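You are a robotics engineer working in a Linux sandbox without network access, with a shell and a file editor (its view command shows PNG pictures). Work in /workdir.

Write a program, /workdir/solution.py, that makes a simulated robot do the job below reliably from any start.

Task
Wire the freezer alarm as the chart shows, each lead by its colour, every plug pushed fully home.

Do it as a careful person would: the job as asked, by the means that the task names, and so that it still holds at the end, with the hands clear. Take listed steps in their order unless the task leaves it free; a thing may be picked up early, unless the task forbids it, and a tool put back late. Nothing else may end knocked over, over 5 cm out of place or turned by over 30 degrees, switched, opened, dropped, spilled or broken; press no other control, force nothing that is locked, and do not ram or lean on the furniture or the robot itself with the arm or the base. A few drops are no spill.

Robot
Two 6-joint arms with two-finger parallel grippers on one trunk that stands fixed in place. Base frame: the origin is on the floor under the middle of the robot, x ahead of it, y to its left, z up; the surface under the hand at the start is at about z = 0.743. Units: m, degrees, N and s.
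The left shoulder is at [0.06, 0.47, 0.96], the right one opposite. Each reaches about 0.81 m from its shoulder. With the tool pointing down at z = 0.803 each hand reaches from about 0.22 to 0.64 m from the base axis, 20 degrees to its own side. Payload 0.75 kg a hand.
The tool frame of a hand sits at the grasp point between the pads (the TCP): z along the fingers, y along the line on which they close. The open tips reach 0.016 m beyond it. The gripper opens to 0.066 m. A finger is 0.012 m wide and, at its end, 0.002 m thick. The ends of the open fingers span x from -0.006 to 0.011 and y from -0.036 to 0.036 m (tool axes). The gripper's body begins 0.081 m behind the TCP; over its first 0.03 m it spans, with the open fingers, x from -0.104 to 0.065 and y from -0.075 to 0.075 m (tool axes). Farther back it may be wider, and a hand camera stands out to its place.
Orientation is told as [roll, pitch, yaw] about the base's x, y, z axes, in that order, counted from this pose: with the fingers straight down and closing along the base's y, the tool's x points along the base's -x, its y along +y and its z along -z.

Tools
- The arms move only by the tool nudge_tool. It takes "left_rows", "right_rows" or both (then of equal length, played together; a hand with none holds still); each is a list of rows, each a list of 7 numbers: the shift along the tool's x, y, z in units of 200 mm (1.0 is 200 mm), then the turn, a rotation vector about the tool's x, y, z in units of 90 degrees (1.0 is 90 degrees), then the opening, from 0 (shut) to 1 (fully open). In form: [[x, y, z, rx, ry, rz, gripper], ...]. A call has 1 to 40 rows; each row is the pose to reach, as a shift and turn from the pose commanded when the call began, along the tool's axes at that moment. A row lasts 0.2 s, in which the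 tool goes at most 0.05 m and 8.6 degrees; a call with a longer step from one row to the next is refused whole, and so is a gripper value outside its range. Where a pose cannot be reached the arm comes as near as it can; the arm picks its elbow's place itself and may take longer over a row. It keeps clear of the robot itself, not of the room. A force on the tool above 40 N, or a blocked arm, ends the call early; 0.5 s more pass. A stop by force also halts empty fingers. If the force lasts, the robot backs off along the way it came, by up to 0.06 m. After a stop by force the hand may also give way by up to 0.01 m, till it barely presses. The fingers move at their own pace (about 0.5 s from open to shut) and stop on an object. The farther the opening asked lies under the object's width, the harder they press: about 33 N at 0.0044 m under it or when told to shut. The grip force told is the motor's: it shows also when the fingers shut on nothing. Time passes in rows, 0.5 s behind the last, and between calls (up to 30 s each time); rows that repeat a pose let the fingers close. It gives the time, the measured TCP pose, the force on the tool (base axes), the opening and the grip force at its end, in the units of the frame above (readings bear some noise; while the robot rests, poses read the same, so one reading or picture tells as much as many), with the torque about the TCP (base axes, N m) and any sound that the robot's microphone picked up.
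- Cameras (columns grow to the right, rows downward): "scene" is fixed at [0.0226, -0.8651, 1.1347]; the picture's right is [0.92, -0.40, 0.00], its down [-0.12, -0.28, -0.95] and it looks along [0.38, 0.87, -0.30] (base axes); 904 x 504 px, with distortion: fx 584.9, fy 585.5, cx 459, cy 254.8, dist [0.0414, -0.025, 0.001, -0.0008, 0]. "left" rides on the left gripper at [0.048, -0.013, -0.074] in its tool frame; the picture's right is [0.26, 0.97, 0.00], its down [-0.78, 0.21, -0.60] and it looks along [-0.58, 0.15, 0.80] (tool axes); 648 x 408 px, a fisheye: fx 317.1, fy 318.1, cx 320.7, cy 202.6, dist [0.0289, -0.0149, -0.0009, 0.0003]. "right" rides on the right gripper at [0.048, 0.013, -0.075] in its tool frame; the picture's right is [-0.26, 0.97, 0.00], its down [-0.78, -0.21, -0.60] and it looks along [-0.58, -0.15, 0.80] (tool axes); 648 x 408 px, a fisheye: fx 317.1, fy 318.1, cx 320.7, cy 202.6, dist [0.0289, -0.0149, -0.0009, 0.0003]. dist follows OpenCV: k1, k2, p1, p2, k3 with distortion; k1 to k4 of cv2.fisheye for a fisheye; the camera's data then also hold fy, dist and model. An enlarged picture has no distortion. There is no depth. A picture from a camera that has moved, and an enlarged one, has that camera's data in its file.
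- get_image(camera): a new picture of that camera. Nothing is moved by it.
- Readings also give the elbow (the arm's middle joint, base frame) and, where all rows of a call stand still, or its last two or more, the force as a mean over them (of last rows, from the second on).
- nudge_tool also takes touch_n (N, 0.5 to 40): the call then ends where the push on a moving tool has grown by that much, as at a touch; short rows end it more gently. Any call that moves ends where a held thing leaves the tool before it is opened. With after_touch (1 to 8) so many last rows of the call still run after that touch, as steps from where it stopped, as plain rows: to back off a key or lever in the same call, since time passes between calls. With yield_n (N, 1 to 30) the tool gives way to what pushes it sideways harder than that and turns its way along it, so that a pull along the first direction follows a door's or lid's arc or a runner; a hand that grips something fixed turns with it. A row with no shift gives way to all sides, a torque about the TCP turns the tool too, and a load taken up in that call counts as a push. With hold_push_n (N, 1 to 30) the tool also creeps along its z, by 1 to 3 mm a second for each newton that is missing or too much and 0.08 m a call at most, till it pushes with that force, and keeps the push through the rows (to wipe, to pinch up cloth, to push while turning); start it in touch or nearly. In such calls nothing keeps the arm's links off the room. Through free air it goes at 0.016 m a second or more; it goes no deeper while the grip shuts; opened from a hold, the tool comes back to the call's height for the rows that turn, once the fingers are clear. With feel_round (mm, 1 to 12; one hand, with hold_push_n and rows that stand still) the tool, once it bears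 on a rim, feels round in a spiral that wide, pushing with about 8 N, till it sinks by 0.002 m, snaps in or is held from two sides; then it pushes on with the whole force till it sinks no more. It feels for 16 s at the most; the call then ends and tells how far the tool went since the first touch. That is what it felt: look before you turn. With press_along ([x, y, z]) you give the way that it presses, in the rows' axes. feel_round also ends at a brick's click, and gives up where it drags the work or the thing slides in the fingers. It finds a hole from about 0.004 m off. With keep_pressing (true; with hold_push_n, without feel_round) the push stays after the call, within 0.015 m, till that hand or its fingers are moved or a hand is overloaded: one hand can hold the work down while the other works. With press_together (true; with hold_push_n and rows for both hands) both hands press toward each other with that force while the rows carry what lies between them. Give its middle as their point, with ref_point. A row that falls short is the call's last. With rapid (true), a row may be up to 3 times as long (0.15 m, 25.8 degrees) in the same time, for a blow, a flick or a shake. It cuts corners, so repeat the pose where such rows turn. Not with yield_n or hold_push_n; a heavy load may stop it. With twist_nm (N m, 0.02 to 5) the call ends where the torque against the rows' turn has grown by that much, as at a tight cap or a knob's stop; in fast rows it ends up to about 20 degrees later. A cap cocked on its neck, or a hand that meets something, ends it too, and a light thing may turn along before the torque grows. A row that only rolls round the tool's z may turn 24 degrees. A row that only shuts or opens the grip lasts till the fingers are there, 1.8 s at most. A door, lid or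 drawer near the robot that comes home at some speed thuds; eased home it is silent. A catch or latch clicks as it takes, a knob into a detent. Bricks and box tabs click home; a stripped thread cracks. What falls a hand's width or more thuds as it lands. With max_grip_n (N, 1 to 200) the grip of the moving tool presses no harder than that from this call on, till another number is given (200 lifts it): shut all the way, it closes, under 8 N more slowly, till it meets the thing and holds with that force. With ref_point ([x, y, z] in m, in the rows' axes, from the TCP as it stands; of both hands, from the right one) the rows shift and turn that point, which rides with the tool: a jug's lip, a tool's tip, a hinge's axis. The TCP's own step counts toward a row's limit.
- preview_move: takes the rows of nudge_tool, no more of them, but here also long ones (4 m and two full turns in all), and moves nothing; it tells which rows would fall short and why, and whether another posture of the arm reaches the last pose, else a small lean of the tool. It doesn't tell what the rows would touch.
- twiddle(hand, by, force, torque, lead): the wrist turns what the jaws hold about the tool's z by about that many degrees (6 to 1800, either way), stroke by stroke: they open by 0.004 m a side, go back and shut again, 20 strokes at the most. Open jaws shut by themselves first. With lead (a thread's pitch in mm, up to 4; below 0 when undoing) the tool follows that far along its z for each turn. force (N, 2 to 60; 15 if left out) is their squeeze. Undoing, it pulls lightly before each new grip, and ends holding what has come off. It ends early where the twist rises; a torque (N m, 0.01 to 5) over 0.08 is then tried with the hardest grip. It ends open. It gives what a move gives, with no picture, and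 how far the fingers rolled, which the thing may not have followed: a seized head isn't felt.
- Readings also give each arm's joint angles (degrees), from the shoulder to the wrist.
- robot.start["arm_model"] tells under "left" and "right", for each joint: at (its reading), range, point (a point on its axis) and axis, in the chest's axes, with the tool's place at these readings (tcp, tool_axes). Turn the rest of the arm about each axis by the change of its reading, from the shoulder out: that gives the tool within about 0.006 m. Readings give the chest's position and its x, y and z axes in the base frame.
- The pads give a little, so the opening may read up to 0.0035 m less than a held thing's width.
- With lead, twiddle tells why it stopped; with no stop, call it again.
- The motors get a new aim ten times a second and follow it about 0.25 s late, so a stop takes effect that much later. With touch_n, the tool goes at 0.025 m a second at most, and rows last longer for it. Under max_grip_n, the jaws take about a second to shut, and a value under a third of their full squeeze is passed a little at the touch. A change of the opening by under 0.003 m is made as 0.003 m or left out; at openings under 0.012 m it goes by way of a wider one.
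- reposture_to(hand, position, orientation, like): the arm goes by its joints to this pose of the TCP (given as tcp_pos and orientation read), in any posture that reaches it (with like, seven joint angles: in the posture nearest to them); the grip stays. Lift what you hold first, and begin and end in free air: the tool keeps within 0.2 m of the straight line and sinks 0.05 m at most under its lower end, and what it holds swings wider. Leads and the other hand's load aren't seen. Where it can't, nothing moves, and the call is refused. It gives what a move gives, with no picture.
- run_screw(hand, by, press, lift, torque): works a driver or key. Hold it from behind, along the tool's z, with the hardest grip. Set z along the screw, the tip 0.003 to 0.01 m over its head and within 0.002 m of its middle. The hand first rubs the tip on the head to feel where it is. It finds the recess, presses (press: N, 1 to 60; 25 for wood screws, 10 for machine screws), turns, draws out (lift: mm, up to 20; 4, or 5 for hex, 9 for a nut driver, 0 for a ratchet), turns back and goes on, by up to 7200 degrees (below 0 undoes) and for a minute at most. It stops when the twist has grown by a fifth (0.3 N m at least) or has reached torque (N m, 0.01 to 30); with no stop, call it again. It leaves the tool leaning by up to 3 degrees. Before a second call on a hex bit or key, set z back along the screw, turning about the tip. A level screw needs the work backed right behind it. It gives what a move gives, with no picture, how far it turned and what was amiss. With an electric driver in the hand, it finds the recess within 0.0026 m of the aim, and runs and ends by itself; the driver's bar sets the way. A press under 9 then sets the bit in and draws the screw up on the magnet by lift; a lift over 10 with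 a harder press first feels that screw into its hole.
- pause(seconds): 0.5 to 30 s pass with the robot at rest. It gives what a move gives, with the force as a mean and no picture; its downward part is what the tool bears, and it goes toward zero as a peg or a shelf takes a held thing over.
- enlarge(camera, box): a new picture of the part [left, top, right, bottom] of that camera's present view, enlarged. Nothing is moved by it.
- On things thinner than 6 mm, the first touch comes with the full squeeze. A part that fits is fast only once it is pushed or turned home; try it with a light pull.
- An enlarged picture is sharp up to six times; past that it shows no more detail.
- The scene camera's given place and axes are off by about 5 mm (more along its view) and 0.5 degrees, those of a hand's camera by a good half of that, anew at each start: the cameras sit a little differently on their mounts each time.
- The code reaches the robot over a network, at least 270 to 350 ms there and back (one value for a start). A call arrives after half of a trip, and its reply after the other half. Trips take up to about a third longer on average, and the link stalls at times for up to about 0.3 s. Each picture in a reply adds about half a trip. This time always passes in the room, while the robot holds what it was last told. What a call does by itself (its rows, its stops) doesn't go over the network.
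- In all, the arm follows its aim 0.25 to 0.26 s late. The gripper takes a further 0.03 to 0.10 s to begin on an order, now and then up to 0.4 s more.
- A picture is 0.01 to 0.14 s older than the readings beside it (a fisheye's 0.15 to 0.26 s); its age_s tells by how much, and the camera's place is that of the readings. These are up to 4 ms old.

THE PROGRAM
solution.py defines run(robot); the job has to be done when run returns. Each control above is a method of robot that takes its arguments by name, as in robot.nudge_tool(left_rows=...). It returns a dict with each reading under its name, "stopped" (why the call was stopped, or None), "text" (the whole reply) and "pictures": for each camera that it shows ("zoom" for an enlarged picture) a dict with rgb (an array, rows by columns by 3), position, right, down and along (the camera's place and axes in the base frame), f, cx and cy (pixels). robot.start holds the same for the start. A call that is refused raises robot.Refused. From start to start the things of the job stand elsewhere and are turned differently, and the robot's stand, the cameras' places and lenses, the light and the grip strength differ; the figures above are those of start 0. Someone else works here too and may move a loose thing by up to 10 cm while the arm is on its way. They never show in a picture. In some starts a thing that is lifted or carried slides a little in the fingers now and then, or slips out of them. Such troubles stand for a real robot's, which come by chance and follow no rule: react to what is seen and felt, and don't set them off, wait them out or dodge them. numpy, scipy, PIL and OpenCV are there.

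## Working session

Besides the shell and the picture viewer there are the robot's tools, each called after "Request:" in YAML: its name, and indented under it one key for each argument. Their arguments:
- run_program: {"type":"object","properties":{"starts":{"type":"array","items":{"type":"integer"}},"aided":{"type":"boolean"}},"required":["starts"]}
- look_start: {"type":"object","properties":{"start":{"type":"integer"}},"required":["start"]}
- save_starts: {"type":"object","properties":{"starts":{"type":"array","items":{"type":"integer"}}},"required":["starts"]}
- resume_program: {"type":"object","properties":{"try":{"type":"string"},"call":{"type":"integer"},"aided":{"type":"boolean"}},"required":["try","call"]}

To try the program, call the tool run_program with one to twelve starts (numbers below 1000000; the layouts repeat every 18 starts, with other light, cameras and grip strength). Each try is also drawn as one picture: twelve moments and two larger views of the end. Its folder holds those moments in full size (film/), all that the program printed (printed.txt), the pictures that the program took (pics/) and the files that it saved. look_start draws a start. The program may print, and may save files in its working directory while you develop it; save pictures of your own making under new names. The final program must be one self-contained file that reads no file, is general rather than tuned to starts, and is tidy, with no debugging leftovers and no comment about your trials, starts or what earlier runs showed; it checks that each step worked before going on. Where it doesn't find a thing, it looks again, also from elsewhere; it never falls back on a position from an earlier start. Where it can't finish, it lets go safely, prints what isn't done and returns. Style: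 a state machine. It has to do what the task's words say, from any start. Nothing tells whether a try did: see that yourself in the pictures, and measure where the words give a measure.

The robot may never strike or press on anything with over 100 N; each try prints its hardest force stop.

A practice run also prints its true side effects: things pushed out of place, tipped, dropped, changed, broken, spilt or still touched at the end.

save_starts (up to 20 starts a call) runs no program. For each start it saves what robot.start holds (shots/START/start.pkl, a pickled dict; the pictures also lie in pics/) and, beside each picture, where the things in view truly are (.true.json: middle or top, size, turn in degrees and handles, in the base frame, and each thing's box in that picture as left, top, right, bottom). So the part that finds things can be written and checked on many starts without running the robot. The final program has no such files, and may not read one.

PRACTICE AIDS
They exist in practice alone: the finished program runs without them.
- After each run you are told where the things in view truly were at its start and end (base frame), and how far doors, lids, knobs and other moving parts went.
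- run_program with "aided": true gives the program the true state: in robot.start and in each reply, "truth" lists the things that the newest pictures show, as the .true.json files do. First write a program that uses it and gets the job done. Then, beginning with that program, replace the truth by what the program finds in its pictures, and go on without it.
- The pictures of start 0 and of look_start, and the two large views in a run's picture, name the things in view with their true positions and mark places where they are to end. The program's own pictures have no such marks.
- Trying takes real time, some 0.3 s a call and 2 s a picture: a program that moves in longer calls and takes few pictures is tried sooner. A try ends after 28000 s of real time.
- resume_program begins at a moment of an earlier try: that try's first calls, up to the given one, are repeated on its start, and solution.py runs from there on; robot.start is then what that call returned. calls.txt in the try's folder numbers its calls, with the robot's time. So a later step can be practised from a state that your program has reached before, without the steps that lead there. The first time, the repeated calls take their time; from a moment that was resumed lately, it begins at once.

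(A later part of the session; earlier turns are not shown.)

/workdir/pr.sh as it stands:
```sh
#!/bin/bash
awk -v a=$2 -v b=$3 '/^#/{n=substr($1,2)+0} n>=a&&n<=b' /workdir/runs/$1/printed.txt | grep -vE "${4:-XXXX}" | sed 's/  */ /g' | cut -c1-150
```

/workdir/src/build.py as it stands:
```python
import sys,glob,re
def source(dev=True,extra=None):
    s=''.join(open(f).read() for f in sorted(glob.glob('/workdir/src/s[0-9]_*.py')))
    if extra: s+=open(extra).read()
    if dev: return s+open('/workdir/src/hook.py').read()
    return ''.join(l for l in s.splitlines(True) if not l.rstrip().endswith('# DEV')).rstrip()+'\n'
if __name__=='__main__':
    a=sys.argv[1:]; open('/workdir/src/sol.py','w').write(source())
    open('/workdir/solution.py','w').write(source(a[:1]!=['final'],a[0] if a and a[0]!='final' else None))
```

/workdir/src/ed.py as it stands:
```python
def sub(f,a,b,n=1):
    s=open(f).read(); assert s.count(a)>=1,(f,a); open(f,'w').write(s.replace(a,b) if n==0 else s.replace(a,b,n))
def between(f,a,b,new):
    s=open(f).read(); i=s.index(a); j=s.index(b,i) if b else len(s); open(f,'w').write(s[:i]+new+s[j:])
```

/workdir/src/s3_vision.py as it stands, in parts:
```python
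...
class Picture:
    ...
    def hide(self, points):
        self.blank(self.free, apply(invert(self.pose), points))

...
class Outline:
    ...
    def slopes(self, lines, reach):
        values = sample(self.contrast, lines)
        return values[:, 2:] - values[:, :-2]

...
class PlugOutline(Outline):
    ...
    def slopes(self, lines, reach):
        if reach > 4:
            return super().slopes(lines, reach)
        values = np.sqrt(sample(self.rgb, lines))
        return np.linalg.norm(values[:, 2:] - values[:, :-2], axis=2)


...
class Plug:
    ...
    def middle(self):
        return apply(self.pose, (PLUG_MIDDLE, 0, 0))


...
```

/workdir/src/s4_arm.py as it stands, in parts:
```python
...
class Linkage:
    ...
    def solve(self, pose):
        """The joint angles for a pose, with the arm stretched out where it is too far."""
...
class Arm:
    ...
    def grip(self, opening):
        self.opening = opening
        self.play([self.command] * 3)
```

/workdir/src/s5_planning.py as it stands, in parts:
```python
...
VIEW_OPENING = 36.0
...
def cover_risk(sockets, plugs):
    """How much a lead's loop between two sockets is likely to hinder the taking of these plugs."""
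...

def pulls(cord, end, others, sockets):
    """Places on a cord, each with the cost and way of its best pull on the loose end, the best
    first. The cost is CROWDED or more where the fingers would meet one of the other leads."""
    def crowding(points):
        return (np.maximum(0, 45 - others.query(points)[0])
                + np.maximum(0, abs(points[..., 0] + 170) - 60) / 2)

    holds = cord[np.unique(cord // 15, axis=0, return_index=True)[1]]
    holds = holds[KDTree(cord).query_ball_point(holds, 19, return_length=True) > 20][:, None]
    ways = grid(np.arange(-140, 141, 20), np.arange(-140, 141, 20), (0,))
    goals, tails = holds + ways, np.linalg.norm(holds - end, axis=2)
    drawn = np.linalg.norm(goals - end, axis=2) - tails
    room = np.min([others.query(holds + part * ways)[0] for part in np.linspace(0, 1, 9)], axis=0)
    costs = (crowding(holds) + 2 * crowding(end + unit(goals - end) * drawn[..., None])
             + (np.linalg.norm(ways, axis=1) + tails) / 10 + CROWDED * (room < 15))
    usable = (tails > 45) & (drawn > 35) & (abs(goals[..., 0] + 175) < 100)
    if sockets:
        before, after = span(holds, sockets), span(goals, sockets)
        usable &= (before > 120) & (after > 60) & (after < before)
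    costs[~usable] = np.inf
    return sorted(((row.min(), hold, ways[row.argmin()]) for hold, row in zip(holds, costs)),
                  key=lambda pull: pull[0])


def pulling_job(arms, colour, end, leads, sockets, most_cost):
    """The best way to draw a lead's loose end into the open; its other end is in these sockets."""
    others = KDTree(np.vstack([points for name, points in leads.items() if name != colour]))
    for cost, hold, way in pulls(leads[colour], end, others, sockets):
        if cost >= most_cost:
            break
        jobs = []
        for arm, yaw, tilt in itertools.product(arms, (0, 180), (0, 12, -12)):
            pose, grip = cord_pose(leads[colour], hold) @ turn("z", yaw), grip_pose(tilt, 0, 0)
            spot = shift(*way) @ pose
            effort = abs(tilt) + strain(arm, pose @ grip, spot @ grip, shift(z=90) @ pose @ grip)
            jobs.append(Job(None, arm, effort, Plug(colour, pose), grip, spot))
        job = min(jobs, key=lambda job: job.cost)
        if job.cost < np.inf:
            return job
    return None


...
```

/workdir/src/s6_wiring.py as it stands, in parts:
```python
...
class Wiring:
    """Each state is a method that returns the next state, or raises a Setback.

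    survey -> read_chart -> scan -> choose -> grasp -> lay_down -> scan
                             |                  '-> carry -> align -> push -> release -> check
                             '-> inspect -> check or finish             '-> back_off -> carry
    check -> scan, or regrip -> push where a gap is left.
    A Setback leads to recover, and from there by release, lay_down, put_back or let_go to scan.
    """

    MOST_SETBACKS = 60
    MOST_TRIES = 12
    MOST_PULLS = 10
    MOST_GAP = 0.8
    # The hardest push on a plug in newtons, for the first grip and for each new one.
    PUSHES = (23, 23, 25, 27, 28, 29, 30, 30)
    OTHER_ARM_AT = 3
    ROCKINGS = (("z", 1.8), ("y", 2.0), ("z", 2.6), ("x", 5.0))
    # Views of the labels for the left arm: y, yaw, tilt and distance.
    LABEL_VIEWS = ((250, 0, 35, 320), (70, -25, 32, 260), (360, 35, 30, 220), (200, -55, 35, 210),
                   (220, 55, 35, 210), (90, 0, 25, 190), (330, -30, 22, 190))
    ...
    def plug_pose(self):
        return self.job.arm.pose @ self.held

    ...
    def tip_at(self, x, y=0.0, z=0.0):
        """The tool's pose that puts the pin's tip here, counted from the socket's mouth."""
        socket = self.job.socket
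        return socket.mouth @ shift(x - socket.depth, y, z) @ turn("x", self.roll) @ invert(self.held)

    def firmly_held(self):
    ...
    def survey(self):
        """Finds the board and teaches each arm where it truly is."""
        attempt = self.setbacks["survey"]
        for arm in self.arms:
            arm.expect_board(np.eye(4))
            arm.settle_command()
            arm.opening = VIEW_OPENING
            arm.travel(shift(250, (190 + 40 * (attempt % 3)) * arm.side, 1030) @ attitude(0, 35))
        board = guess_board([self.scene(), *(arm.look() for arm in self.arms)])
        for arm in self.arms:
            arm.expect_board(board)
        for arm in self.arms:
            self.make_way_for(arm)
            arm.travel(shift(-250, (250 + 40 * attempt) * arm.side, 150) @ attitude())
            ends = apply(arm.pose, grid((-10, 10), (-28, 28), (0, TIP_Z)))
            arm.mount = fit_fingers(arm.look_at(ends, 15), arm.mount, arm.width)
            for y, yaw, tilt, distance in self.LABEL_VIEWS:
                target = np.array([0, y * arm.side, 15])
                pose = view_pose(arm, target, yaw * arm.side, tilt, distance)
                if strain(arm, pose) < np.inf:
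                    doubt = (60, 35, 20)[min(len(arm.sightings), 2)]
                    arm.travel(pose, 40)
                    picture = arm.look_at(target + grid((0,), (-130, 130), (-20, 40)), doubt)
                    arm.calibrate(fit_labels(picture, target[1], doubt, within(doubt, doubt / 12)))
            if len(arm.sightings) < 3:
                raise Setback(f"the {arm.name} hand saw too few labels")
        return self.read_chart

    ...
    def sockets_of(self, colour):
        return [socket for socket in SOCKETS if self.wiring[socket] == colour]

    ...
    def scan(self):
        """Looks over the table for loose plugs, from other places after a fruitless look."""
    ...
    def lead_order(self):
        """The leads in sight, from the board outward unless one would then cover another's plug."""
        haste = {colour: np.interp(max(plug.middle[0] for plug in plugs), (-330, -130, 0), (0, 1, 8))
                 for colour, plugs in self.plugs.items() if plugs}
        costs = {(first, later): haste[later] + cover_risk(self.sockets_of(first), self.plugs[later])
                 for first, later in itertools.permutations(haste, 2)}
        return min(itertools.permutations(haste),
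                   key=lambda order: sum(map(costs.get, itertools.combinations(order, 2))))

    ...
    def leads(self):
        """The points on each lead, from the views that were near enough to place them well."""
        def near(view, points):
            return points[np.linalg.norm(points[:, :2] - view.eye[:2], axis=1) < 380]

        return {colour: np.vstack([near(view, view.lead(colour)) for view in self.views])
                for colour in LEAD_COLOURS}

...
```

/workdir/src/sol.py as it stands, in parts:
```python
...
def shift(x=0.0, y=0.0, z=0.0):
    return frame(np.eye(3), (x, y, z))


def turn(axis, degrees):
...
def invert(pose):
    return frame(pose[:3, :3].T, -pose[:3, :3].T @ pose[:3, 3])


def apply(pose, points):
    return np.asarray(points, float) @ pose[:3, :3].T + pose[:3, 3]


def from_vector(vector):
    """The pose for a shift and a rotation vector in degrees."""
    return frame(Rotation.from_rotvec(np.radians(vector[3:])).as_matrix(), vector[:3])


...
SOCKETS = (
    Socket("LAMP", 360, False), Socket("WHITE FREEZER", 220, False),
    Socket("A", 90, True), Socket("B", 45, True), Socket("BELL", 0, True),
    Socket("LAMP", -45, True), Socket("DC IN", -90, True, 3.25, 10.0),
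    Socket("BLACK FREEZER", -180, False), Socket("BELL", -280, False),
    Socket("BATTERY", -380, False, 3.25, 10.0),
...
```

View /workdir/tmp/a.jpg

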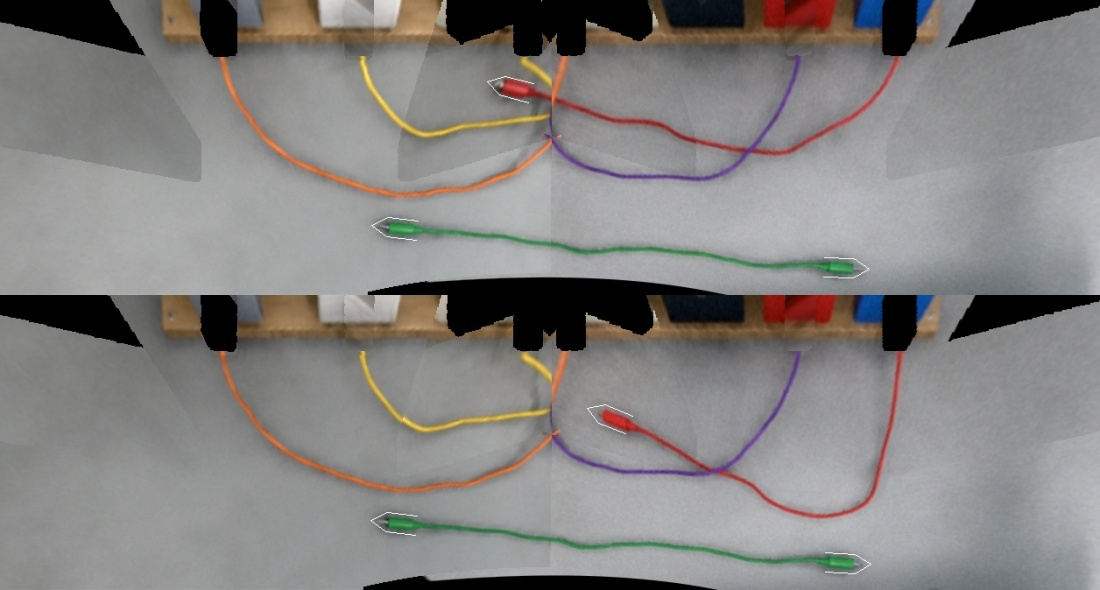

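Request:
resume_program:
  try: "030_start16"
  call: 811
  aided: true

```text
start 16: the program ran to its end; ended at 1539 s after 164 calls; force stops 1, the hardest at 50 N; side effects: none; picture: runs/032_start16/film.png
truly, at the start (base frame, m): green lead middle [0.305, -0.087, 0.741]; green plug middle [0.36, 0.161, 0.744], turned -12.0 degrees; green plug middle [0.252, -0.336, 0.744], turned 168.0 degrees; yellow lead middle [0.478, 0.068, 0.741]; yellow plug middle [0.545, 0.271, 0.744], turned -17.0 degrees; yellow plug middle [0.413, -0.136, 0.744], turned 162.0 degrees; purple lead middle [0.471, -0.068, 0.741]; purple plug middle [0.489, 0.185, 0.744], turned 7.0 degrees; purple plug middle [0.437, -0.32, 0.744], turned 172.0 degrees; orange lead middle [0.408, 0.141, 0.741]; orange plug middle [0.462, 0.44, 0.744], turned -10.0 degrees; orange plug middle [0.353, -0.158, 0.744], turned 170.0 degrees; red lead middle [0.481, -0.149, 0.741]; red plug middle [0.518, 0.1, 0.744], turned -9.0 degrees; red plug middle [0.442, -0.398, 0.744], turned 171.0 degrees
truly, at the end (base frame, m): green lead middle [0.425, -0.065, 0.758]; green plug middle [0.558, 0.052, 0.783], turned -97.0 degrees; green plug middle [0.524, -0.216, 0.783], turned -97.0 degrees; yellow lead middle [0.484, 0.072, 0.773]; yellow plug middle [0.574, 0.181, 0.783], turned -97.0 degrees; yellow plug middle [0.552, 0.008, 0.783], turned -98.0 degrees; purple lead middle [0.427, -0.154, 0.761]; purple plug middle [0.547, -0.037, 0.783], turned -97.0 degrees; purple plug middle [0.511, -0.315, 0.783], turned -98.0 degrees; orange lead middle [0.449, 0.135, 0.757]; orange plug middle [0.592, 0.32, 0.783], turned -97.0 degrees; orange plug middle [0.541, -0.082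, 0.783], turned -97.0 degrees; red lead middle [0.407, -0.265, 0.758]; red plug middle [0.533, -0.126, 0.783], turned -97.0 degrees; red plug middle [0.496, -0.414, 0.783], turned -97.0 degrees
  0.   -0.    0.26]
#933 STATE scan
#933 STATE inspect
#937 STATE check
#938 labels 360 support 0.95 moved [ 0.26  0.04 -0.04  0.02 -0.01 -0.01]
#938 plug orange support 0.92 filled 1.00 0.00 moved [ 2.97  0.3   0.   -0.    0.    0.12]
#938 SEATED the LAMP box [ 0.97  0.3   0.   -0.    0.    0.12]
#938 STATE inspect
#941 STATE check
#942 labels 220 support 0.99 moved [ 0.27  0.41 -0.02  0.01 -0.01 -0.01]
#942 plug yellow support 0.60 filled 1.00 0.00 moved [ 2.81  0.22 -0.    0.   -0.    0.37]
#942 SEATED the WHITE FREEZER box [ 0.81  0.22 -0.    0.   -0.    0.37]
#942 STATE inspect
#945 STATE check
#946 labels 90 support 0.92 moved [-0.17  0.64  0.05 -0.01  0.01 -0.04]
#946 plug green support 0.67 filled 1.00 0.00 moved [ 2.77  0.17 -0.    0.   -0.    0.44]
#946 SEATED the alarm's A [ 0.77  0.17 -0.    0.   -0.    0.44]
#946 STATE inspect
#949 STATE check
#950 labels 45 support 0.94 moved [-0.22  0.71 -0.29  0.02  0.    0.  ]
#950 plug yellow support 0.79 filled 1.00 0.00 moved [ 2.97  0.05 -0.   -0.   -0.   -0.  ]
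#950 SEATED the alarm's B [ 0.97  0.05 -0.   -0.   -0.   -0.  ]
#950 STATE inspect
#954 STATE check
#955 labels 0 support 0.94 moved [ 0.62 -0.26  0.18 -0.03 -0.   -0.05]
#955 plug purple support 0.61 filled 1.00 0.00 moved [ 2.56  0.05 -0.    0.01 -0.    0.21]
#955 SEATED the alarm's BELL [ 0.56  0.05 -0.    0.01 -0.    0.21]
#955 STATE inspect
#958 STATE check
#959 labels -45 support 0.86 moved [ 0.08 -0.13  0.1  -0.01 -0.01  0.  ]
#959 plug orange support 0.71 filled 1.00 0.00 moved [ 2.81  0.11 -0.   -0.01 -0.   -0.04]
#959 SEATED the alarm's LAMP [ 0.81  0.11 -0.   -0.01 -0.   -0.04]
#959 STATE inspect
#962 STATE check
#963 labels -180 support 1.00 moved [ 0.32 -0.06  0.09  0.   -0.01  0.01]
#963 plug green support 0.92 filled 1.00 0.00 moved [ 2.81 -0.04  0.    0.    0.   -0.08]
#963 SEATED the BLACK FREEZER box [ 0.81 -0.04  0.    0.    0.   -0.08]
#963 STATE inspect
#966 STATE check
#967 labels -280 support 0.99 moved [ 0.03 -0.48 -0.08 -0.   -0.02  0.  ]
#967 plug purple support 0.65 filled 1.00 0.00 moved [ 2.41 -0.04  0.    0.01  0.   -0.14]
#967 SEATED the BELL box [ 0.41 -0.04  0.    0.01  0.   -0.14]
#967 STATE inspect
#970 STATE check
#971 labels -380 support 0.99 moved [ 0.4   0.11  0.    0.06 -0.01 -0.01]
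#971 plug red support 0.56 filled 1.00 0.00 moved [ 2.26 -0.01  0.    0.    0.   -0.07]
#971 SEATED the BATTERY box [ 0.26 -0.01  0.    0.    0.   -0.07]
#971 STATE inspect
#971 STATE finish
All plugs are home.
real 312 cpu 9
```

```bash
cd /workdir; python3 summ.py '032*' 0 2000; ./pr.sh 032_start16 811 933 'labels|step|push|descend' | head -90; ls runs/032_start16 | grep map
```

```text
== /workdir/runs/032_start16
#820 red [-143 -256] -81 -> None R t0 r0 a0 c0 SPOT [-180 -410] -81
#842 red [-106 -107] 68 -> DC IN R t0 r0 a-14 c40 SPOT [-110 -86] 90 held(-13.4,-5.6)
#869 red [-184 -265] 61 -> None R t0 r0 a0 c0 SPOT [-117 -372] 61
#890 red [-104 -215] 44 -> DC IN R t18 r16 a-14 c18 held(-11.8,-1.3) | in[2.2 -0.7 -0.5] snap12N@12.7 18N@15.2 S=0.7
#933 inspect LAMPb=0.9 WHITE=0.8 A=0.7 B=0.9 BELL=0.5 LAMP=0.8 BLACK=0.8 BELLb=0.4 BATTERYb=0.2 !!All plugs are home. !!real 312 cpu 9
#811 STATE scan
#820 red (-40,32) 68deg s1.06;
#820 STATE choose
#820 PULL red end [-39.5 31.5 -38.5] True
#820 STATE pull
#820 JOB red [-143.02 -256.39] -81.15 -> None right tilt 0.00 roll 0.00 along 0.00 cost 0.44 SPOT [-180.86 -410.22] -81
#829 cord moved [2.17 0.12 0. ] at [ 0.16 0.26 0.32 -0.45 0.05 -0.12] width 2.60
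#832 STATE let_go
#834 STATE scan
#842 red (-106,-107) 68deg s1.16;
#842 STATE choose
#842 STATE grasp
#842 JOB red [-106. -107.] 68.00 -> the alarm's DC IN right tilt 0.00 roll 0.00 along -14.00 cost 40.00 SPOT [-110. -86.] 90
#846 plug red support 0.85 filled 1.00 0.00 moved [ 0.53 1.04 -2.21 0. -5.56 3.43]
#848 plug red support 0.73 filled 1.00 0.00 moved [-0.69 0.38 2.98 -0. 0.86 -0.01]
#854 plug red support 0.96 filled 1.00 0.00 moved [-0.62 -0.17 -0.17 0. -0.81 -0.09]
#854 held: tips at [-13.46 0.15 -5.64] tilt -0.81 width 11.50
#854 STATE lay_down
#860 STATE scan
#869 red (-110,-96) 76deg s1.12;
#869 STATE choose
#869 PULL red end [-110. -96.5 -38.5] True
#869 STATE pull
#869 JOB red [-184.51 -265.08] 61.43 -> None right tilt 0.00 roll 0.00 along 0.00 cost 0.00 SPOT [-117.82 -372.79] 61
#878 cord moved [ 1.38 -0.34 0. ] at [-0.7 -4.35 0.86 0.27 0.04 0.23] width 2.60
#880 STATE let_go
#882 STATE scan
#890 red (-104,-216) 44deg s1.18;
#890 STATE choose
#890 STATE grasp
#890 JOB red [-104.5 -215.5] 44.00 -> the alarm's DC IN right tilt 18.00 roll 16.00 along -14.24 cost 18.83 
#894 plug red support 0.86 filled 1.00 0.00 moved [ 1.16 -0.41 -1.83 0. -0.23 -2.11]
#896 plug red support 0.78 filled 1.00 0.00 moved [-0.35 -0.51 -0.32 -0. 0.14 -0.06]
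#903 plug red support 0.86 filled 1.00 0.00 moved [-1.48 -0.27 -0.95 -0. 0.88 -0.48]
#903 held: tips at [-11.82 0.17 -1.35] tilt 18.88 width 11.50
#903 STATE carry
#908 plug red support 0.99 filled 1.00 0.00 moved [ 0.68 -0.29 -0.5 0. -0.93 -0.03]
#908 held: tips at [-12.51 0.29 -0.64] tilt 17.95 width 11.50
#908 TIP [-21.45 2.45 -0.61] was [-22.03 2.09 -0.2 ] angles [-0.96 0.56]
#908 STATE align
#913 plug red support 0.94 filled 1.00 0.00 moved [ 0.19 -0.28 -0.12 0. -0.55 0.1 ]
#913 held: tips at [-12.7 0.31 -0.4 ] tilt 17.40 width 11.50
#913 TIP [-8.22 -0.14 -1.57] was [-8.31 0.06 -1.53] angles [-0.76 0.3 ]
#918 plug red support 0.93 filled 1.00 0.00 moved [-0.14 -0.24 0.11 0. 0.39 0.07]
#918 held: tips at [-12.56 0.25 -0.59] tilt 17.79 width 11.50
#918 TIP [ 2.26 -0.7 -0.53] was [ 2.26 -0.76 -0.73] angles [-0.37 0.3 ]
#926 reply ['heard: snap']
#929 STATE release
#931 TIGHT PATH 3.86
#932 STATE check
#933 plug red support 0.72 filled 1.00 0.00 moved [ 2.79 0.11 -0. 0. -0. 0.26]
#933 SEATED the alarm's DC IN [ 0.79 0.11 -0. 0. -0. 0.26]
#933 STATE scan
#933 STATE inspect
fit_0820_map.jpg
fit_0842_map.jpg
fit_0869_map.jpg
fit_0890_map.jpg
```

```bash
cd /workdir/src && sed -n 140,200p s2*.py; cat s3*.py
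```

```text
    return corners[side] + directions * (along - ends[side])[:, None], directions


def face_edges():
    """Points on the edges of all labels and sockets, with normals toward the lighter side."""
    loops = []
    for text, middle, base, height, width, light in LABELS:
        outlines, length = set_text(text)
        for corners, hole in outlines:
            y = middle - (corners[:, 0] / length - 0.5) * width
            loops.append((np.c_[y, base + corners[:, 1] * height / 100], light != hole))
    angles = np.linspace(0, 2 * np.pi, 24, endpoint=False)
    for socket in SOCKETS:
        loops.append((socket.radius * np.c_[np.cos(angles), np.sin(angles)] + (socket.y, 0), False))
    points, normals = [], []
    for corners, light in loops:
        along, directions = trace(corners, 0.8)
        inward = np.sign(cv2.contourArea(np.float32(corners), True))
        points.append(along)
        normals.append(directions[:, ::-1] * (-1, 1) * (inward if light else -inward))
    return tuple(np.insert(np.vstack(part), 0, 0, axis=1) for part in (points, normals))


FACE_POINTS, FACE_NORMALS = face_edges()


def revolve(profile):
    """The corners of a solid of revolution about x."""
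    angles = np.linspace(0, 2 * np.pi, 40, endpoint=False)
    return np.vstack([np.c_[np.full(40, x), radius * np.cos(angles), radius * np.sin(angles)]
                      for x, radius in profile])


# ---------------------------------------------------------------------------------------------
# The hand, in its tool frame
# ---------------------------------------------------------------------------------------------

TOOL_DOWN = np.diag([-1.0, 1.0, -1.0, 1.0])
FULL_OPENING = 66.0
TIP_Z = 16.0
TIP_HALF_WIDTH = 5.0
FINGER_END = ((8.05, 9.1, 0), (4.94, 1.42, 16.5), (4.94, -0.07, 16), (-4.94, -0.07, 16),
              (-10.5, 1.47, 0))
HAND_BODY = np.vstack([fill(low, high, 13) for low, high in (
    ((-22, -76, -98), (22, 76, -74)), ((-35, -25, -133), (34, 25, -90)),
    ((-112, -21, -132), (-55, 21, -85)), ((45, -23, -98), (66, 23, -76)),
    ((-28, -28, -230), (28, 28, -133)))])
PLATFORM = ((-400, -625, 785), (180, 625, 836))


def finger_points(opening, side):
    """Points on the long edges of one finger."""
    z, stations = np.linspace(TIP_Z, -74, 16), (-75, -50, -35, TIP_Z)
    inner = (22, 27, 22, TIP_HALF_WIDTH), (10.2, 7.4, 5.7, 0)
    outer = (18, 20, 16.6, TIP_HALF_WIDTH), (27, 28, 26, 1.5)
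    return np.vstack([np.c_[edge * np.interp(z, stations, x),
                            side * (opening / 2 + np.interp(z, stations, y)), z]
                      for edge in (-1, 1) for x, y in (inner, outer)])


# ---------------------------------------------------------------------------------------------
# Pictures
# ---------------------------------------------------------------------------------------------

class Picture:
    """A picture with its lens, its camera's pose and a mask of the part that nothing hides."""

    def __init__(self, data, gains=1.0):
        self.rgb = np.float32(data["rgb"] * np.asarray(gains))
        self.size = np.array(self.rgb.shape[1::-1])
        self.focal = np.array([data["f"], data.get("fy", data["f"])])
        self.centre = np.array([data["cx"], data["cy"]])
        self.model, self.distortion = data.get("model"), data.get("dist")
        left, _, right = np.linalg.svd(np.column_stack([data["right"], data["down"], data["along"]]))
        self.pose = frame(left @ right, 1000 * np.array(data["position"]))
        self.free = np.ones(self.rgb.shape[:2], np.float32)

    def project(self, points):
        """Pixels of points that are given in the camera's frame."""
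        across, ahead, k = points[..., :2], points[..., 2:], self.distortion
        if self.model == "fisheye":
            radius = np.linalg.norm(across, axis=-1, keepdims=True) + 1e-9
            angle = np.minimum(np.arctan2(radius, ahead), 1.7)
            flat = across / radius * angle * np.polyval([*k[::-1], 1], angle ** 2)
        else:
            flat = np.clip(across / np.maximum(ahead, 0.1), -2, 2)
            if k is not None:
                square = (flat ** 2).sum(-1, keepdims=True)
                flat = flat * np.polyval([k[1], k[0], 1], np.minimum(square, 1.5))
        return flat * self.focal + self.centre

    def pixels(self, points):
        return self.project(apply(invert(self.pose), points))

    def hide(self, points):
        self.blank(self.free, apply(invert(self.pose), points))

    def blank(self, mask, points):
        """Clears the part of a mask that a convex solid in the camera's frame covers."""
        hull = cv2.convexHull(np.int32(np.round(self.project(points))))
        cv2.fillConvexPoly(mask, hull, 0)
        cv2.polylines(mask, [hull], True, 0, 4)


def sample(image, pixels):
    """The image's values at any array of pixels; zero outside it."""
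    flat = np.float32(pixels).reshape(-1, 2)
    padded = np.pad(flat, ((0, 1024 - len(flat) % 1024), (0, 0))).reshape(-1, 1024, 2)
    values = cv2.remap(image, padded, None, cv2.INTER_LINEAR).reshape(-1, *image.shape[2:])
    return values[:len(flat)].reshape(*pixels.shape[:-1], *image.shape[2:])


def white_balance(picture):
    """The channel gains that make the picture's table and walls grey."""
    _, saturation, value = cv2.split(cv2.cvtColor(picture.rgb, cv2.COLOR_RGB2HSV))
    pale = (saturation < 0.35) & (value > 60) & (value < 245)
    grey = np.median(picture.rgb[pale], axis=0) if pale.any() else np.ones(3)
    return grey.mean() / grey


def colour_masks(rgb, names):
    hue, saturation, value = cv2.split(cv2.cvtColor(rgb, cv2.COLOR_RGB2HSV))
    masks = {}
    for name in names:
        low, high, least = COLOURS[name]
        masks[name] = np.float32(((hue - low) % 360 < high - low) & (saturation > least)
                                 & (saturation * value > 22))
    return masks


def guess_board(pictures):
    """A rough pose of the board in the base frame, from the colours of its parts."""
    patches = {
        "blue": np.vstack([fill((5, -411, 37), (80, -349, 37), 25),
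                           fill((0, -411, -25), (0, -349, 10), 25)]),
        "red": np.vstack([fill((4, -312, 43), (66, -248, 43), 25),
                          fill((0, -312, -25), (0, -248, 10), 25)]),
        "orange": fill((26, 352, 48), (42, 368, 60), 16),
        "wood": np.vstack([fill((-7, -430, -34), (-7, 415, -34), 40),
                           grid((10, 45, 80), (-430, 150, 295, 412), (-30,))]),
    }
    places = grid(np.arange(340, 660, 10), np.arange(-300, 301, 10), (TABLE_HEIGHT - TABLE_Z,))
    yaws = np.arange(-26, 27, 2)
    scores = np.zeros((len(yaws), len(places)))
    for picture in pictures:
        for name, mask in colour_masks(picture.rgb, patches).items():
            mask = cv2.GaussianBlur(mask, (0, 0), 2.5)
            for row, yaw in enumerate(yaws):
                points = places[:, None] + apply(turn("z", yaw), patches[name])
                scores[row] += sample(mask, picture.pixels(points)).mean(1)
    row, column = np.unravel_index(scores.argmax(), scores.shape)
    note("board guess", places[column], yaws[row], scores.max())  # DEV
    if scores.max() < 1.2:
        raise Setback("the board is not in sight")
    return shift(*places[column]) @ turn("z", yaws[row])


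# ---------------------------------------------------------------------------------------------
# Fitting outlines to pictures
# ---------------------------------------------------------------------------------------------

@dataclass
class Fit:
    """A pose in the camera's frame, with the share of its outline that the picture bears out."""
    pose: np.ndarray
    support: float
    weights: np.ndarray
    origin: np.ndarray = None


class Outline:
    """The edges of a known thing in a picture. A subclass gives the edges at a pose and an image,
    contrast, that rises along their normals."""

    def __init__(self, picture, contrast):
        self.picture = picture
        self.contrast = cv2.GaussianBlur(contrast, (0, 0), 0.8)

    def edges(self, pose):
        """Points in the thing's frame, their pixels and their normals in the picture."""
        raise NotImplementedError

    def flatten(self, pose, points, tangents, rising):
        pixels, ahead, aside = (self.picture.project(apply(pose, points + 0.1 * step))
                                for step in (0, tangents, rising))
        normals = unit(ahead - pixels)[:, ::-1] * (1, -1)
        return points, pixels, normals * np.sign((normals * (aside - pixels)).sum(1))[:, None]

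    def slopes(self, lines, reach):
        values = sample(self.contrast, lines)
        return values[:, 2:] - values[:, :-2]

    def search(self, poses, reach, blur):
        """These poses, each shifted across the view by up to reach pixels, the best first."""
        scale = min(1.0, 1.2 / blur)
        smooth = cv2.resize(cv2.GaussianBlur(self.contrast, (0, 0), blur), None, fx=scale, fy=scale)
        field = np.dstack([cv2.Sobel(smooth, cv2.CV_32F, *order) for order in ((1, 0), (0, 1))])
        field *= cv2.resize(self.picture.free, None, fx=scale, fy=scale)[..., None]
        strength = np.linalg.norm(field, axis=2, keepdims=True)
        field /= strength + 0.3 * np.percentile(strength, 99) + 1e-6
        pad, found = int(reach * scale) + 1, [(-np.inf, poses[0])]
        for pose in poses:
            _, pixels, normals = self.edges(pose)
            if len(pixels) < 20:
                continue
            cells = np.int32(np.round((pixels + 0.5) * scale - 0.5))
            corner, span = cells.min(0), np.ptp(cells, axis=0) + 1
            template = np.zeros((span[1], span[0], 2), np.float32)
            np.add.at(template, tuple((cells - corner).T[::-1]), normals)
            window = cv2.warpAffine(field, np.float32(np.c_[np.eye(2), pad - corner]),
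                                    tuple(int(side) for side in span + 2 * pad))
            _, score, _, place = cv2.minMaxLoc(cv2.matchTemplate(window, template, cv2.TM_CCORR))
            offset = (np.array(place) - pad) / scale / self.picture.focal * pose[2, 3]
            found.append((score / len(pixels), shift(*offset) @ pose))
        return [pose for _, pose in sorted(found, key=lambda entry: -entry[0])]

    def locate(self, pose, reach):
        """The edges in view, each moved to the strongest step within reach pixels, if any."""
        points, pixels, normals = self.edges(pose)
        seen = sample(self.picture.free, pixels) > 0.99
        if seen.sum() < 30:
            raise Setback("too little of the thing is in view")
        points, pixels, normals = points[seen], pixels[seen], normals[seen]
        along = np.arange(-reach - 1, reach + 1.01, 0.5)
        slopes = self.slopes(pixels[:, None] + normals[:, None] * along[:, None], reach)
        rows, peaks = np.arange(len(points)), slopes[:, 1:-1].argmax(1) + 1
        before, peak, after = (slopes[rows, peaks + step] for step in (-1, 0, 1))
        found = (peak >= np.maximum(before, after)) & (peak > 0.25 * np.percentile(peak, 85))
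        offsets = along[peaks + 1] + 0.25 * (before - after) / (before - 2 * peak + after - 1e-9)
        targets = pixels + normals * offsets[:, None]
        return points[found], targets[found], normals[found], len(points)

    def refine(self, pose, expected, trust, reaches):
        """Moves the outline onto the picture's edges; trust weighs in the expected pose."""
        for reach in reaches:
            points, targets, normals, count = self.locate(pose, reach)

            def misfit(trial):
                gaps = ((self.picture.project(apply(trial, points)) - targets) * normals).sum(1)
                return np.r_[gaps, trust @ to_vector(invert(expected) @ trial)]

            for _ in range(4):
                gaps = misfit(pose)
                slopes = np.column_stack([misfit(pose @ from_vector(step)) - gaps
                                          for step in 0.001 * np.eye(6)]) / 0.001
                weights = np.ones(len(gaps))
                spread = reach / 4
                weights[:len(points)] = 40 / count / (spread ** 2 + gaps[:len(points)] ** 2)
                information = slopes.T @ (slopes * weights[:, None]) + 1e-4 * np.eye(6)
                pose = pose @ from_vector(-np.linalg.solve(information, slopes.T @ (weights * gaps)))
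        doubt = np.linalg.inv(information) + np.diag([0.4, 0.4, 0.4, 0.15, 0.15, 0.15]) ** 2
        support = (abs(gaps[:len(points)]) < reach / 2).sum() / count
        return Fit(pose, support, np.linalg.inv(np.linalg.cholesky(doubt)))


def within(millimetres, degrees):
    """The weights that keep a pose about this near to the expected one."""
    return np.diag(1 / np.r_[np.broadcast_to(millimetres, 3), np.broadcast_to(degrees, 3)])


class LabelOutline(Outline):
    """The labels and sockets within a span to either side of an origin on the boxes' fronts."""

    def __init__(self, picture, origin, span):
        super().__init__(picture, picture.rgb.mean(2))
        chosen = abs(FACE_POINTS[:, 1] - origin[1, 3]) < span
        self.points, self.rising = FACE_POINTS[chosen] - origin[:3, 3], FACE_NORMALS[chosen]

    def edges(self, pose):
        return self.flatten(pose, self.points, np.cross(self.rising, (1, 0, 0)), self.rising)


class FingerOutline(Outline):
    """The ends of both fingers against a lighter ground."""

    def __init__(self, picture, opening):
        super().__init__(picture, np.sqrt(picture.rgb.max(2)))
        parts = []
        for side in (-1, 1):
            corners = np.array(FINGER_END) * (1, side, 1) + (0, side * opening / 2, 0)
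            points, tangents = trace(corners, 0.3, closed=False)
            parts.append(np.hstack([points, tangents, unit(points - corners.mean(0))]))
        self.shape = np.hsplit(np.vstack(parts), 3)

    def edges(self, pose):
        return self.flatten(pose, *self.shape)


class PlugOutline(Outline):
    """The silhouette of a plug's body and sleeve."""

    SOLIDS = [revolve(part) for part in (PLUG_BODY, PLUG_SLEEVE, PLUG_PIN, PLUG_CORD)]

    def __init__(self, picture, colour):
        self.rgb = cv2.GaussianBlur(picture.rgb, (0, 0), 0.7)
        hue, saturation, value = cv2.split(cv2.cvtColor(self.rgb, cv2.COLOR_RGB2HSV))
        low, high, _ = COLOURS[colour]
        astray = abs((hue - (low + high) / 2 + 180) % 360 - 180) - (high - low) / 2
        tint = np.clip(0.7 - astray / 9, 0, 1) * saturation * value / (value + 30)
        super().__init__(picture, np.float32(tint))

    def edges(self, pose):
        parts = []
        for solid in self.SOLIDS[:2]:
            flat = np.float32(self.picture.project(apply(pose, solid)))
            points, tangents = trace(solid[cv2.convexHull(flat, returnPoints=False)[:, 0]], 0.25)
            edge = self.flatten(pose, points, tangents, unit(solid.mean(0) - points))
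            bare = np.ones_like(self.picture.free)
            for other in self.SOLIDS:
                if other is not solid:
                    self.picture.blank(bare, apply(pose, other))
            parts.append([part[sample(bare, edge[1]) > 0.99] for part in edge])
        return [np.vstack(part) for part in zip(*parts)]

    def slopes(self, lines, reach):
        if reach > 4:
            return super().slopes(lines, reach)
        values = np.sqrt(sample(self.rgb, lines))
        return np.linalg.norm(values[:, 2:] - values[:, :-2], axis=2)


def fit_fingers(picture, mount, opening):
    """The camera's true pose in the tool frame."""
    picture.free[:] = 1
    outline, expected = FingerOutline(picture, opening), invert(mount)
    trials = [shift(*expected[:3, 3] * change) @ expected for change in np.arange(-0.15, 0.16, 0.015)]
    pose = outline.search(trials, 0.12 * picture.focal[0], 2.0)[0]
    fit = outline.refine(pose, expected, within(5, 0.3), (8, 4, 2, 2))
    note("fingers", fit.support, to_vector(invert(fit.pose) @ expected))  # DEV
    if fit.support < 0.7:
        raise Setback("the fingertips do not stand out")
    return invert(fit.pose)


def fit_labels(picture, y, doubt, trust):
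    """Where the labels near y are, if the picture's pose is good to within doubt millimetres."""
    origin = shift(0, y, 15)
    expected = invert(picture.pose) @ origin
    distance = np.linalg.norm(expected[:3, 3])
    scale = picture.focal[0] / distance
    steps = int(doubt / distance * 20)
    trials = [shift(*expected[:3, 3] * (1 + 0.035 * farther)) @ turn("z", 2 * rolled)
              @ frame(expected[:3, :3], 0)
              for farther, rolled in itertools.product(range(-steps, steps + 1), repeat=2)]
    outline = LabelOutline(picture, origin, 65)
    pose = outline.search(trials, doubt * scale, max(1.0, 0.5 * scale))[0]
    fit = outline.refine(pose, expected, trust, (max(3.0, scale), 3, 2.5))
    for span in (125, 200):
        fit = LabelOutline(picture, origin, span).refine(fit.pose, expected, trust, (3, 2.5, 2.5))
    note("labels", y, "support", fit.support, "moved", to_vector(invert(expected) @ fit.pose))  # DEV
    draw(LabelOutline(picture, origin, 200), fit.pose)  # DEV
    if fit.support < 0.55:
        raise Setback("the labels are not where they were expected")
    fit.origin = origin
    return fit


def colour_shares(picture, colour, pose):
    """How much of a plug's body at this pose shows its colour, and how much that of other leads."""
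    core = picture.pixels(apply(pose, fill((-26, -4, 0), (-2, 4, 0), 1)))
    masks = colour_masks(sample(picture.rgb, core[None]), LEAD_COLOURS)
    return masks.pop(colour).mean(), sum(masks.values()).mean()


def fit_plug(picture, colour, guess, doubt, trust, yaws=(0,), pitches=(0,)):
    """The pose of a plug that is within doubt millimetres of a guess, and turned from it by about
    one of these yaws and pitches."""
    expected = invert(picture.pose) @ guess
    distance = np.linalg.norm(expected[:3, 3])
    scale = picture.focal[0] / distance
    steps = int(doubt / distance * 15)
    trials = [shift(*expected[:3, 3] * 0.06 * farther) @ expected @ shift(PLUG_MIDDLE)
              @ turn("z", yaw) @ turn("y", pitch) @ shift(-PLUG_MIDDLE)
              for farther, yaw, pitch in itertools.product(range(-steps, steps + 1), yaws, pitches)]
    outline = PlugOutline(picture, colour)
    starts = outline.search(trials, doubt * scale, max(1.0, 0.6 * scale))[:3]
    fit = max((outline.refine(start, expected, trust, (max(5.0, 2 * scale), 5, 3, 2.5))
               for start in starts), key=lambda fit: fit.support)
    filled, crossed = colour_shares(picture, colour, picture.pose @ fit.pose)
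    note("plug", colour, "support", fit.support, "filled", filled, crossed, "moved", to_vector(invert(expected) @ fit.pose))  # DEV
    draw(outline, fit.pose)  # DEV
    if fit.support < (0.35 if filled > 0.95 else 0.5) or filled < max(0.3, 0.45 - crossed):
        raise Setback(f"the {colour} plug is not where it was expected")
    return picture.pose @ fit.pose


# ---------------------------------------------------------------------------------------------
# Loose plugs and cords on the table
# ---------------------------------------------------------------------------------------------

@dataclass
class Plug:
    """A plug, with the points of other leads that lie near it, in its own frame."""
    colour: str
    pose: np.ndarray
    score: float = 0.0
    clutter: np.ndarray = None

    @property
    def middle(self):
        return apply(self.pose, (PLUG_MIDDLE, 0, 0))


class TableView:
    """A picture's colours laid out on the table, one cell to a millimetre."""

    CORNER = np.array(WORK_AREA[0])
    SHAPE = tuple(np.ptp(WORK_AREA, axis=0))
    CELLS = grid(*map(np.arange, *WORK_AREA), (PLUG_Z,)).reshape(*SHAPE, 3).swapaxes(0, 1)
    LOOKALIKES = {"red": ("bell",), "orange": ("board", "dome"), "yellow": ("board", "dome")}
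    # Patches round a plug's middle, and how much its colour there speaks for or against it.
    TEMPLATE = ((fill((-12.5, -5), (12.5, 5), 2.5), 1.0),
                (fill((-28, -1.5), (-16, 1.5), 3), 0.3),
                (grid(np.arange(-22, 15, 4), (-13, -10, 10, 13)), -0.8),
                (fill((17, -5), (26, 5), 2.5), -0.7))

    def __init__(self, picture):
        self.eye = picture.pose[:3, 3]
        pixels = picture.pixels(self.CELLS)
        self.masks = colour_masks(sample(picture.rgb, pixels), LEAD_COLOURS)
        for colour, mask in self.masks.items():
            free = picture.free.copy()
            for name in self.LOOKALIKES.get(colour, ()):
                low, high = np.array(BOXES[name]) + ((-2,), (2,))
                for y in np.arange(low[1], high[1], 20):
                    block = grid((low[0], high[0]), (y, y + 20), (low[2], high[2]))
                    picture.blank(free, apply(invert(picture.pose), block))
            mask *= sample(free, pixels) > 0.99
            mask *= cv2.dilate(cv2.erode(mask, np.ones((25, 25))), np.ones((41, 41))) == 0
        self.any = sum(self.masks.values())
        self.shown = sample(picture.rgb * picture.free[..., None], pixels)  # DEV

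    def lead(self, colour):
        """Points on the lead of this colour."""
        return self.CELLS[::2, ::2][self.masks[colour][::2, ::2] > 0]

    def plugs(self, colour):
        own = self.masks[colour]
        blobs = cv2.blur(own, (11, 11)) - cv2.blur(own, (45, 45))
        cords = np.vstack([self.lead(other) for other in self.masks if other != colour])
        for _ in range(6):
            _, height, _, cell = cv2.minMaxLoc(blobs)
            if height < 0.45:
                return
            cv2.circle(blobs, cell, 18, 0, -1)
            score, pose = self.match(own, cell)
            if score > 0.85:
                near = apply(invert(pose), cords)
                remote = np.linalg.norm(pose[:2, 3] - self.eye[:2]) / 2000
                yield Plug(colour, pose, score - remote, near[np.linalg.norm(near, axis=1) < 70])

    def match(self, own, cell):
        """The best score and pose of a plug near a cell; other leads may lie across it."""
        perhaps = (own + self.any) / 2
        places = grid(np.arange(-12, 13, 1.5), np.arange(-12, 13, 1.5)) + cell
        best = (-np.inf, None)
        for yaw in range(-180, 180, 8):
            spin = turn("z", yaw)
            scores = sum(weight * sample(perhaps if weight > 0 else own,
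                                         places[:, None] + patch @ spin[:2, :2].T).mean(1)
                         for patch, weight in self.TEMPLATE)
            if scores.max() > best[0]:
                middle = places[scores.argmax()] + self.CORNER
                best = scores.max(), shift(*middle, PLUG_Z) @ spin @ shift(-PLUG_MIDDLE)
        return best


# ---------------------------------------------------------------------------------------------
# The chart
# ---------------------------------------------------------------------------------------------

def straight_strokes(mask, rightward):
    """The left and right ends of the longest straight strokes in a mask."""
    strokes = []
    for contour in cv2.findContours(np.uint8(mask), cv2.RETR_EXTERNAL, cv2.CHAIN_APPROX_NONE)[0]:
        middle, sides, angle = cv2.minAreaRect(contour)
        if max(sides) > max(15, 4 * min(sides)) and cv2.contourArea(contour) > 0.45 * np.prod(sides):
            along = turn("z", angle + 90 * (sides[1] > sides[0]))[:2, 0]
            strokes.append(middle + np.outer((-0.5, 0.5), along * np.sign(along @ rightward))
                           * max(sides))
    return sorted(strokes, key=lambda ends: -np.linalg.norm(ends[1] - ends[0]))[:4]


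def find_bars(picture):
    """The colours of the chart's bars from the top down, and the pixels of their ends."""
    middle = np.mean(BOXES["chart"], axis=0)
    rightward, downward = picture.pixels(middle - ((0, 9, 0), (4, 0, 9))) - picture.pixels(middle)
    masks = colour_masks(picture.rgb, LEAD_COLOURS)
    ladder = np.c_[grid(range(len(masks)), (0, 1)), np.ones(2 * len(masks))]
    best = (0.12, None, None)
    for bars in itertools.product(*(straight_strokes(mask, rightward) for mask in masks.values())):
        order = np.linalg.solve(np.c_[rightward, downward], np.mean(bars, axis=1).T)[1].argsort()
        ends = np.array(bars)[order].reshape(-1, 2)
        axes = np.linalg.lstsq(ladder, ends, rcond=None)[0]
        uneven = np.std(ladder @ axes - ends) / np.sqrt(abs(np.linalg.det(axes[:2])) + 1e-6)
        if uneven < best[0]:
            best = uneven, [list(masks)[index] for index in order], ends
    note("bars", best[:2])  # DEV
    if best[1] is None:
        raise Setback("the chart's coloured bars are not all in sight")
    return best[1:]


def draw_text(text, height, stretch):
    outlines, length = set_text(text)
    canvas = np.full((180, int(length) + 100), 255, np.uint8)
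    cv2.fillPoly(canvas, [np.int32(corners * (1, -1) + (50, 140)) for corners, _ in outlines], 0)
    small = cv2.resize(canvas, None, fx=stretch * height / 100, fy=height / 100,
                       interpolation=cv2.INTER_AREA)
    return cv2.GaussianBlur(np.float32(small), (0, 0), 0.8)


def read_wiring(picture):
    """The colour that the chart gives to each socket."""
    colours, ends = find_bars(picture)
    pitch, left, right, width = 50, 130, 300, 500
    layout = grid((np.arange(len(colours)) + 1) * pitch, (left, right))[:, ::-1]
    sheet = cv2.warpPerspective(picture.rgb.max(2), cv2.findHomography(ends, layout)[0],
                                (width, pitch * (len(colours) + 1)))
    sheet = cv2.GaussianBlur(sheet, (0, 0), 0.6)
    save_image("chart", sheet)  # DEV
    wiring = {}
    for on_alarm, column in ((True, sheet[:, :left]), (False, sheet[:, right:])):
        sockets = [socket for socket in SOCKETS if socket.on_alarm == on_alarm]
        scores = np.zeros((len(sockets), len(colours)))
        for (index, socket), height, stretch in itertools.product(
                enumerate(sockets), np.geomspace(11, 28, 50), (0.95, 1.06)):
            text = draw_text(socket.name, height, stretch)
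            if text.shape[1] < column.shape[1]:
                likeness = cv2.matchTemplate(column, text, cv2.TM_CCOEFF_NORMED).max(1)
                rows = np.round((np.arange(len(likeness)) + len(text) / 2) / pitch).astype(int) - 1
                np.maximum.at(scores[index], np.clip(rows, 0, len(colours) - 1), likeness)
        chosen = linear_sum_assignment(-scores)
        note("chart scores", scores[chosen], np.sort(scores, axis=1)[:, -2])  # DEV
        if np.sort(scores[chosen])[1] < 0.55:
            raise Setback("the chart's words are not legible")
        wiring.update({sockets[index]: colours[row] for index, row in zip(*chosen)})
    return wiring
```

```bash
cd /workdir/src && mkdir -p ../bak/v3 && cp s[0-9]_*.py ../bak/v3/ && grep -vn '# DEV$' s[0-9]_*.py | awk -F: '{l=$0; sub(/^[^:]*:[^:]*:/,"",l); if (length(l)>100) print $1":"$2": "length(l)" "l}'; cat ed.py
```

```text
s3_vision.py:14: 101         left, _, right = np.linalg.svd(np.column_stack([data["right"], data["down"], data["along"]]))
s3_vision.py:190: 101                 pose = pose @ from_vector(-np.linalg.solve(information, slopes.T @ (weights * gaps)))
s3_vision.py:266: 102     trials = [shift(*expected[:3, 3] * change) @ expected for change in np.arange(-0.15, 0.16, 0.015)]
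s3_vision.py:417: 101         if max(sides) > max(15, 4 * min(sides)) and cv2.contourArea(contour) > 0.45 * np.prod(sides):
s4_arm.py:216: 101                     between[:3] += np.linalg.solve(lever.T @ lever + 900 * np.eye(3), lever.T @ miss)
s6_wiring.py:119: 101         return apply(invert(self.job.socket.mouth) @ self.plug_pose(), (self.job.socket.depth, 0, 0))
s6_wiring.py:142: 102         """Anchors the arm's pose to the labels by the socket, as far as the plug leaves them free."""
s6_wiring.py:163: 102         return socket.mouth @ shift(x - socket.depth, y, z) @ turn("x", self.roll) @ invert(self.held)
s6_wiring.py:277: 101         haste = {colour: np.interp(max(plug.middle[0] for plug in plugs), (-330, -130, 0), (0, 1, 8))
s6_wiring.py:279: 101         costs = {(first, later): haste[later] + cover_risk(self.sockets_of(first), self.plugs[later])
s6_wiring.py:596: 101         undone = [str(socket) for socket in SOCKETS if self.gaps.get(socket, np.inf) > self.MOST_GAP]
s6_wiring.py:597: 104         print(f"Not done: no plug is home in {', '.join(undone)}." if undone else "All plugs are home.")
def sub(f,a,b,n=1):
    s=open(f).read(); assert s.count(a)>=1,(f,a); open(f,'w').write(s.replace(a,b) if n==0 else s.replace(a,b,n))
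def between(f,a,b,new):
    s=open(f).read(); i=s.index(a); j=s.index(b,i) if b else len(s); open(f,'w').write(s[:i]+new+s[j:])
```

```bash
cd /workdir/src && cat > e5.py <<'EOF'
from ed import *
V,A,P,W='s3_vision.py','s4_arm.py','s5_planning.py','s6_wiring.py'
sub(V,'''        left, _, right = np.linalg.svd(np.column_stack([data["right"], data["down"], data["along"]]))
''','''        axes = np.column_stack([data["right"], data["down"], data["along"]])
        left, _, right = np.linalg.svd(axes)
''')
sub(V,'''                pose = pose @ from_vector(-np.linalg.solve(information, slopes.T @ (weights * gaps)))
''','''                change = -np.linalg.solve(information, slopes.T @ (weights * gaps))
                pose = pose @ from_vector(change)
''')
sub(V,'''    trials = [shift(*expected[:3, 3] * change) @ expected for change in np.arange(-0.15, 0.16, 0.015)]
''','''    trials = [shift(*expected[:3, 3] * 0.015 * farther) @ expected for farther in range(-10, 11)]
''')
sub(V,'''        if max(sides) > max(15, 4 * min(sides)) and cv2.contourArea(contour) > 0.45 * np.prod(sides):
''','''        solid = cv2.contourArea(contour) > 0.45 * np.prod(sides)
        if solid and max(sides) > max(15, 4 * min(sides)):
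''')
sub(A,'''                    between[:3] += np.linalg.solve(lever.T @ lever + 900 * np.eye(3), lever.T @ miss)
''','''                    damped = lever.T @ lever + 900 * np.eye(3)
                    between[:3] += np.linalg.solve(damped, lever.T @ miss)
''')
sub(W,'''        return apply(invert(self.job.socket.mouth) @ self.plug_pose(), (self.job.socket.depth, 0, 0))
''','''        socket = self.job.socket
        return apply(invert(socket.mouth) @ self.plug_pose(), (socket.depth, 0, 0))
''')
sub(W,'''"""Anchors the arm's pose to the labels by the socket, as far as the plug leaves them free."""''','''"""Anchors the arm's pose to those labels by the socket that the plug does not hide."""''')
sub(W,'''        socket = self.job.socket
        return socket.mouth @ shift(x - socket.depth, y, z) @ turn("x", self.roll) @ invert(self.held)
''','''        plug = self.job.socket.mouth @ shift(x - self.job.socket.depth, y, z)
        return plug @ turn("x", self.roll) @ invert(self.held)
''')
between(W,'''        haste = {colour: np.interp(max(''','''        return min(itertools.permutations(haste)''','''        fronts = {colour: max(plug.middle[0] for plug in plugs)
                  for colour, plugs in self.plugs.items() if plugs}
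        costs = {(first, later): np.interp(fronts[later], (-330, -130, 0), (0, 1, 8))
                 + cover_risk(self.sockets_of(first), self.plugs[later])
                 for first, later in itertools.permutations(fronts, 2)}
''')
sub(W,'return min(itertools.permutations(haste)','return min(itertools.permutations(fronts)')
between(W,'''        undone = [str(socket)''','''        for arm in self.arms:
            arm.grip(VIEW_OPENING)''','''        undone = ", ".join(str(socket) for socket in SOCKETS
                           if self.gaps.get(socket, np.inf) > self.MOST_GAP)
        print(f"Not done: no plug is home in {undone}." if undone else "All plugs are home.")
''')
sub(P,'def pulls(cord','def ways_to_pull(cord'); sub(P,'in pulls(leads[colour]','in ways_to_pull(leads[colour]')
between(W,'''    survey -> read_chart -> scan -> choose''','''    """

    MOST_SETBACKS''','''    survey -> read_chart -> scan -> choose
    choose -> grasp, or pull -> let_go -> scan for a plug that is hidden or hard to get at
    grasp -> carry -> align -> push, or lay_down -> scan for a plug that lies badly
    push -> release -> check, or back_off -> carry where the pin has missed
    check -> scan, or regrip -> push where a gap is left
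    scan -> inspect -> check for each plug again once all are in, and at last finish

    A Setback leads to recover, and from there by release, lay_down, put_back or let_go to scan.
''')
EOF
python3 e5.py && python3 build.py && python3 -c "import sol" && grep -vn '# DEV$' s[0-9]_*.py | awk -F: '{l=$0; sub(/^[^:]*:[^:]*:/,"",l); if (length(l)>100) print $1":"$2": "length(l)" "l}'
```

```text
(no output)
```

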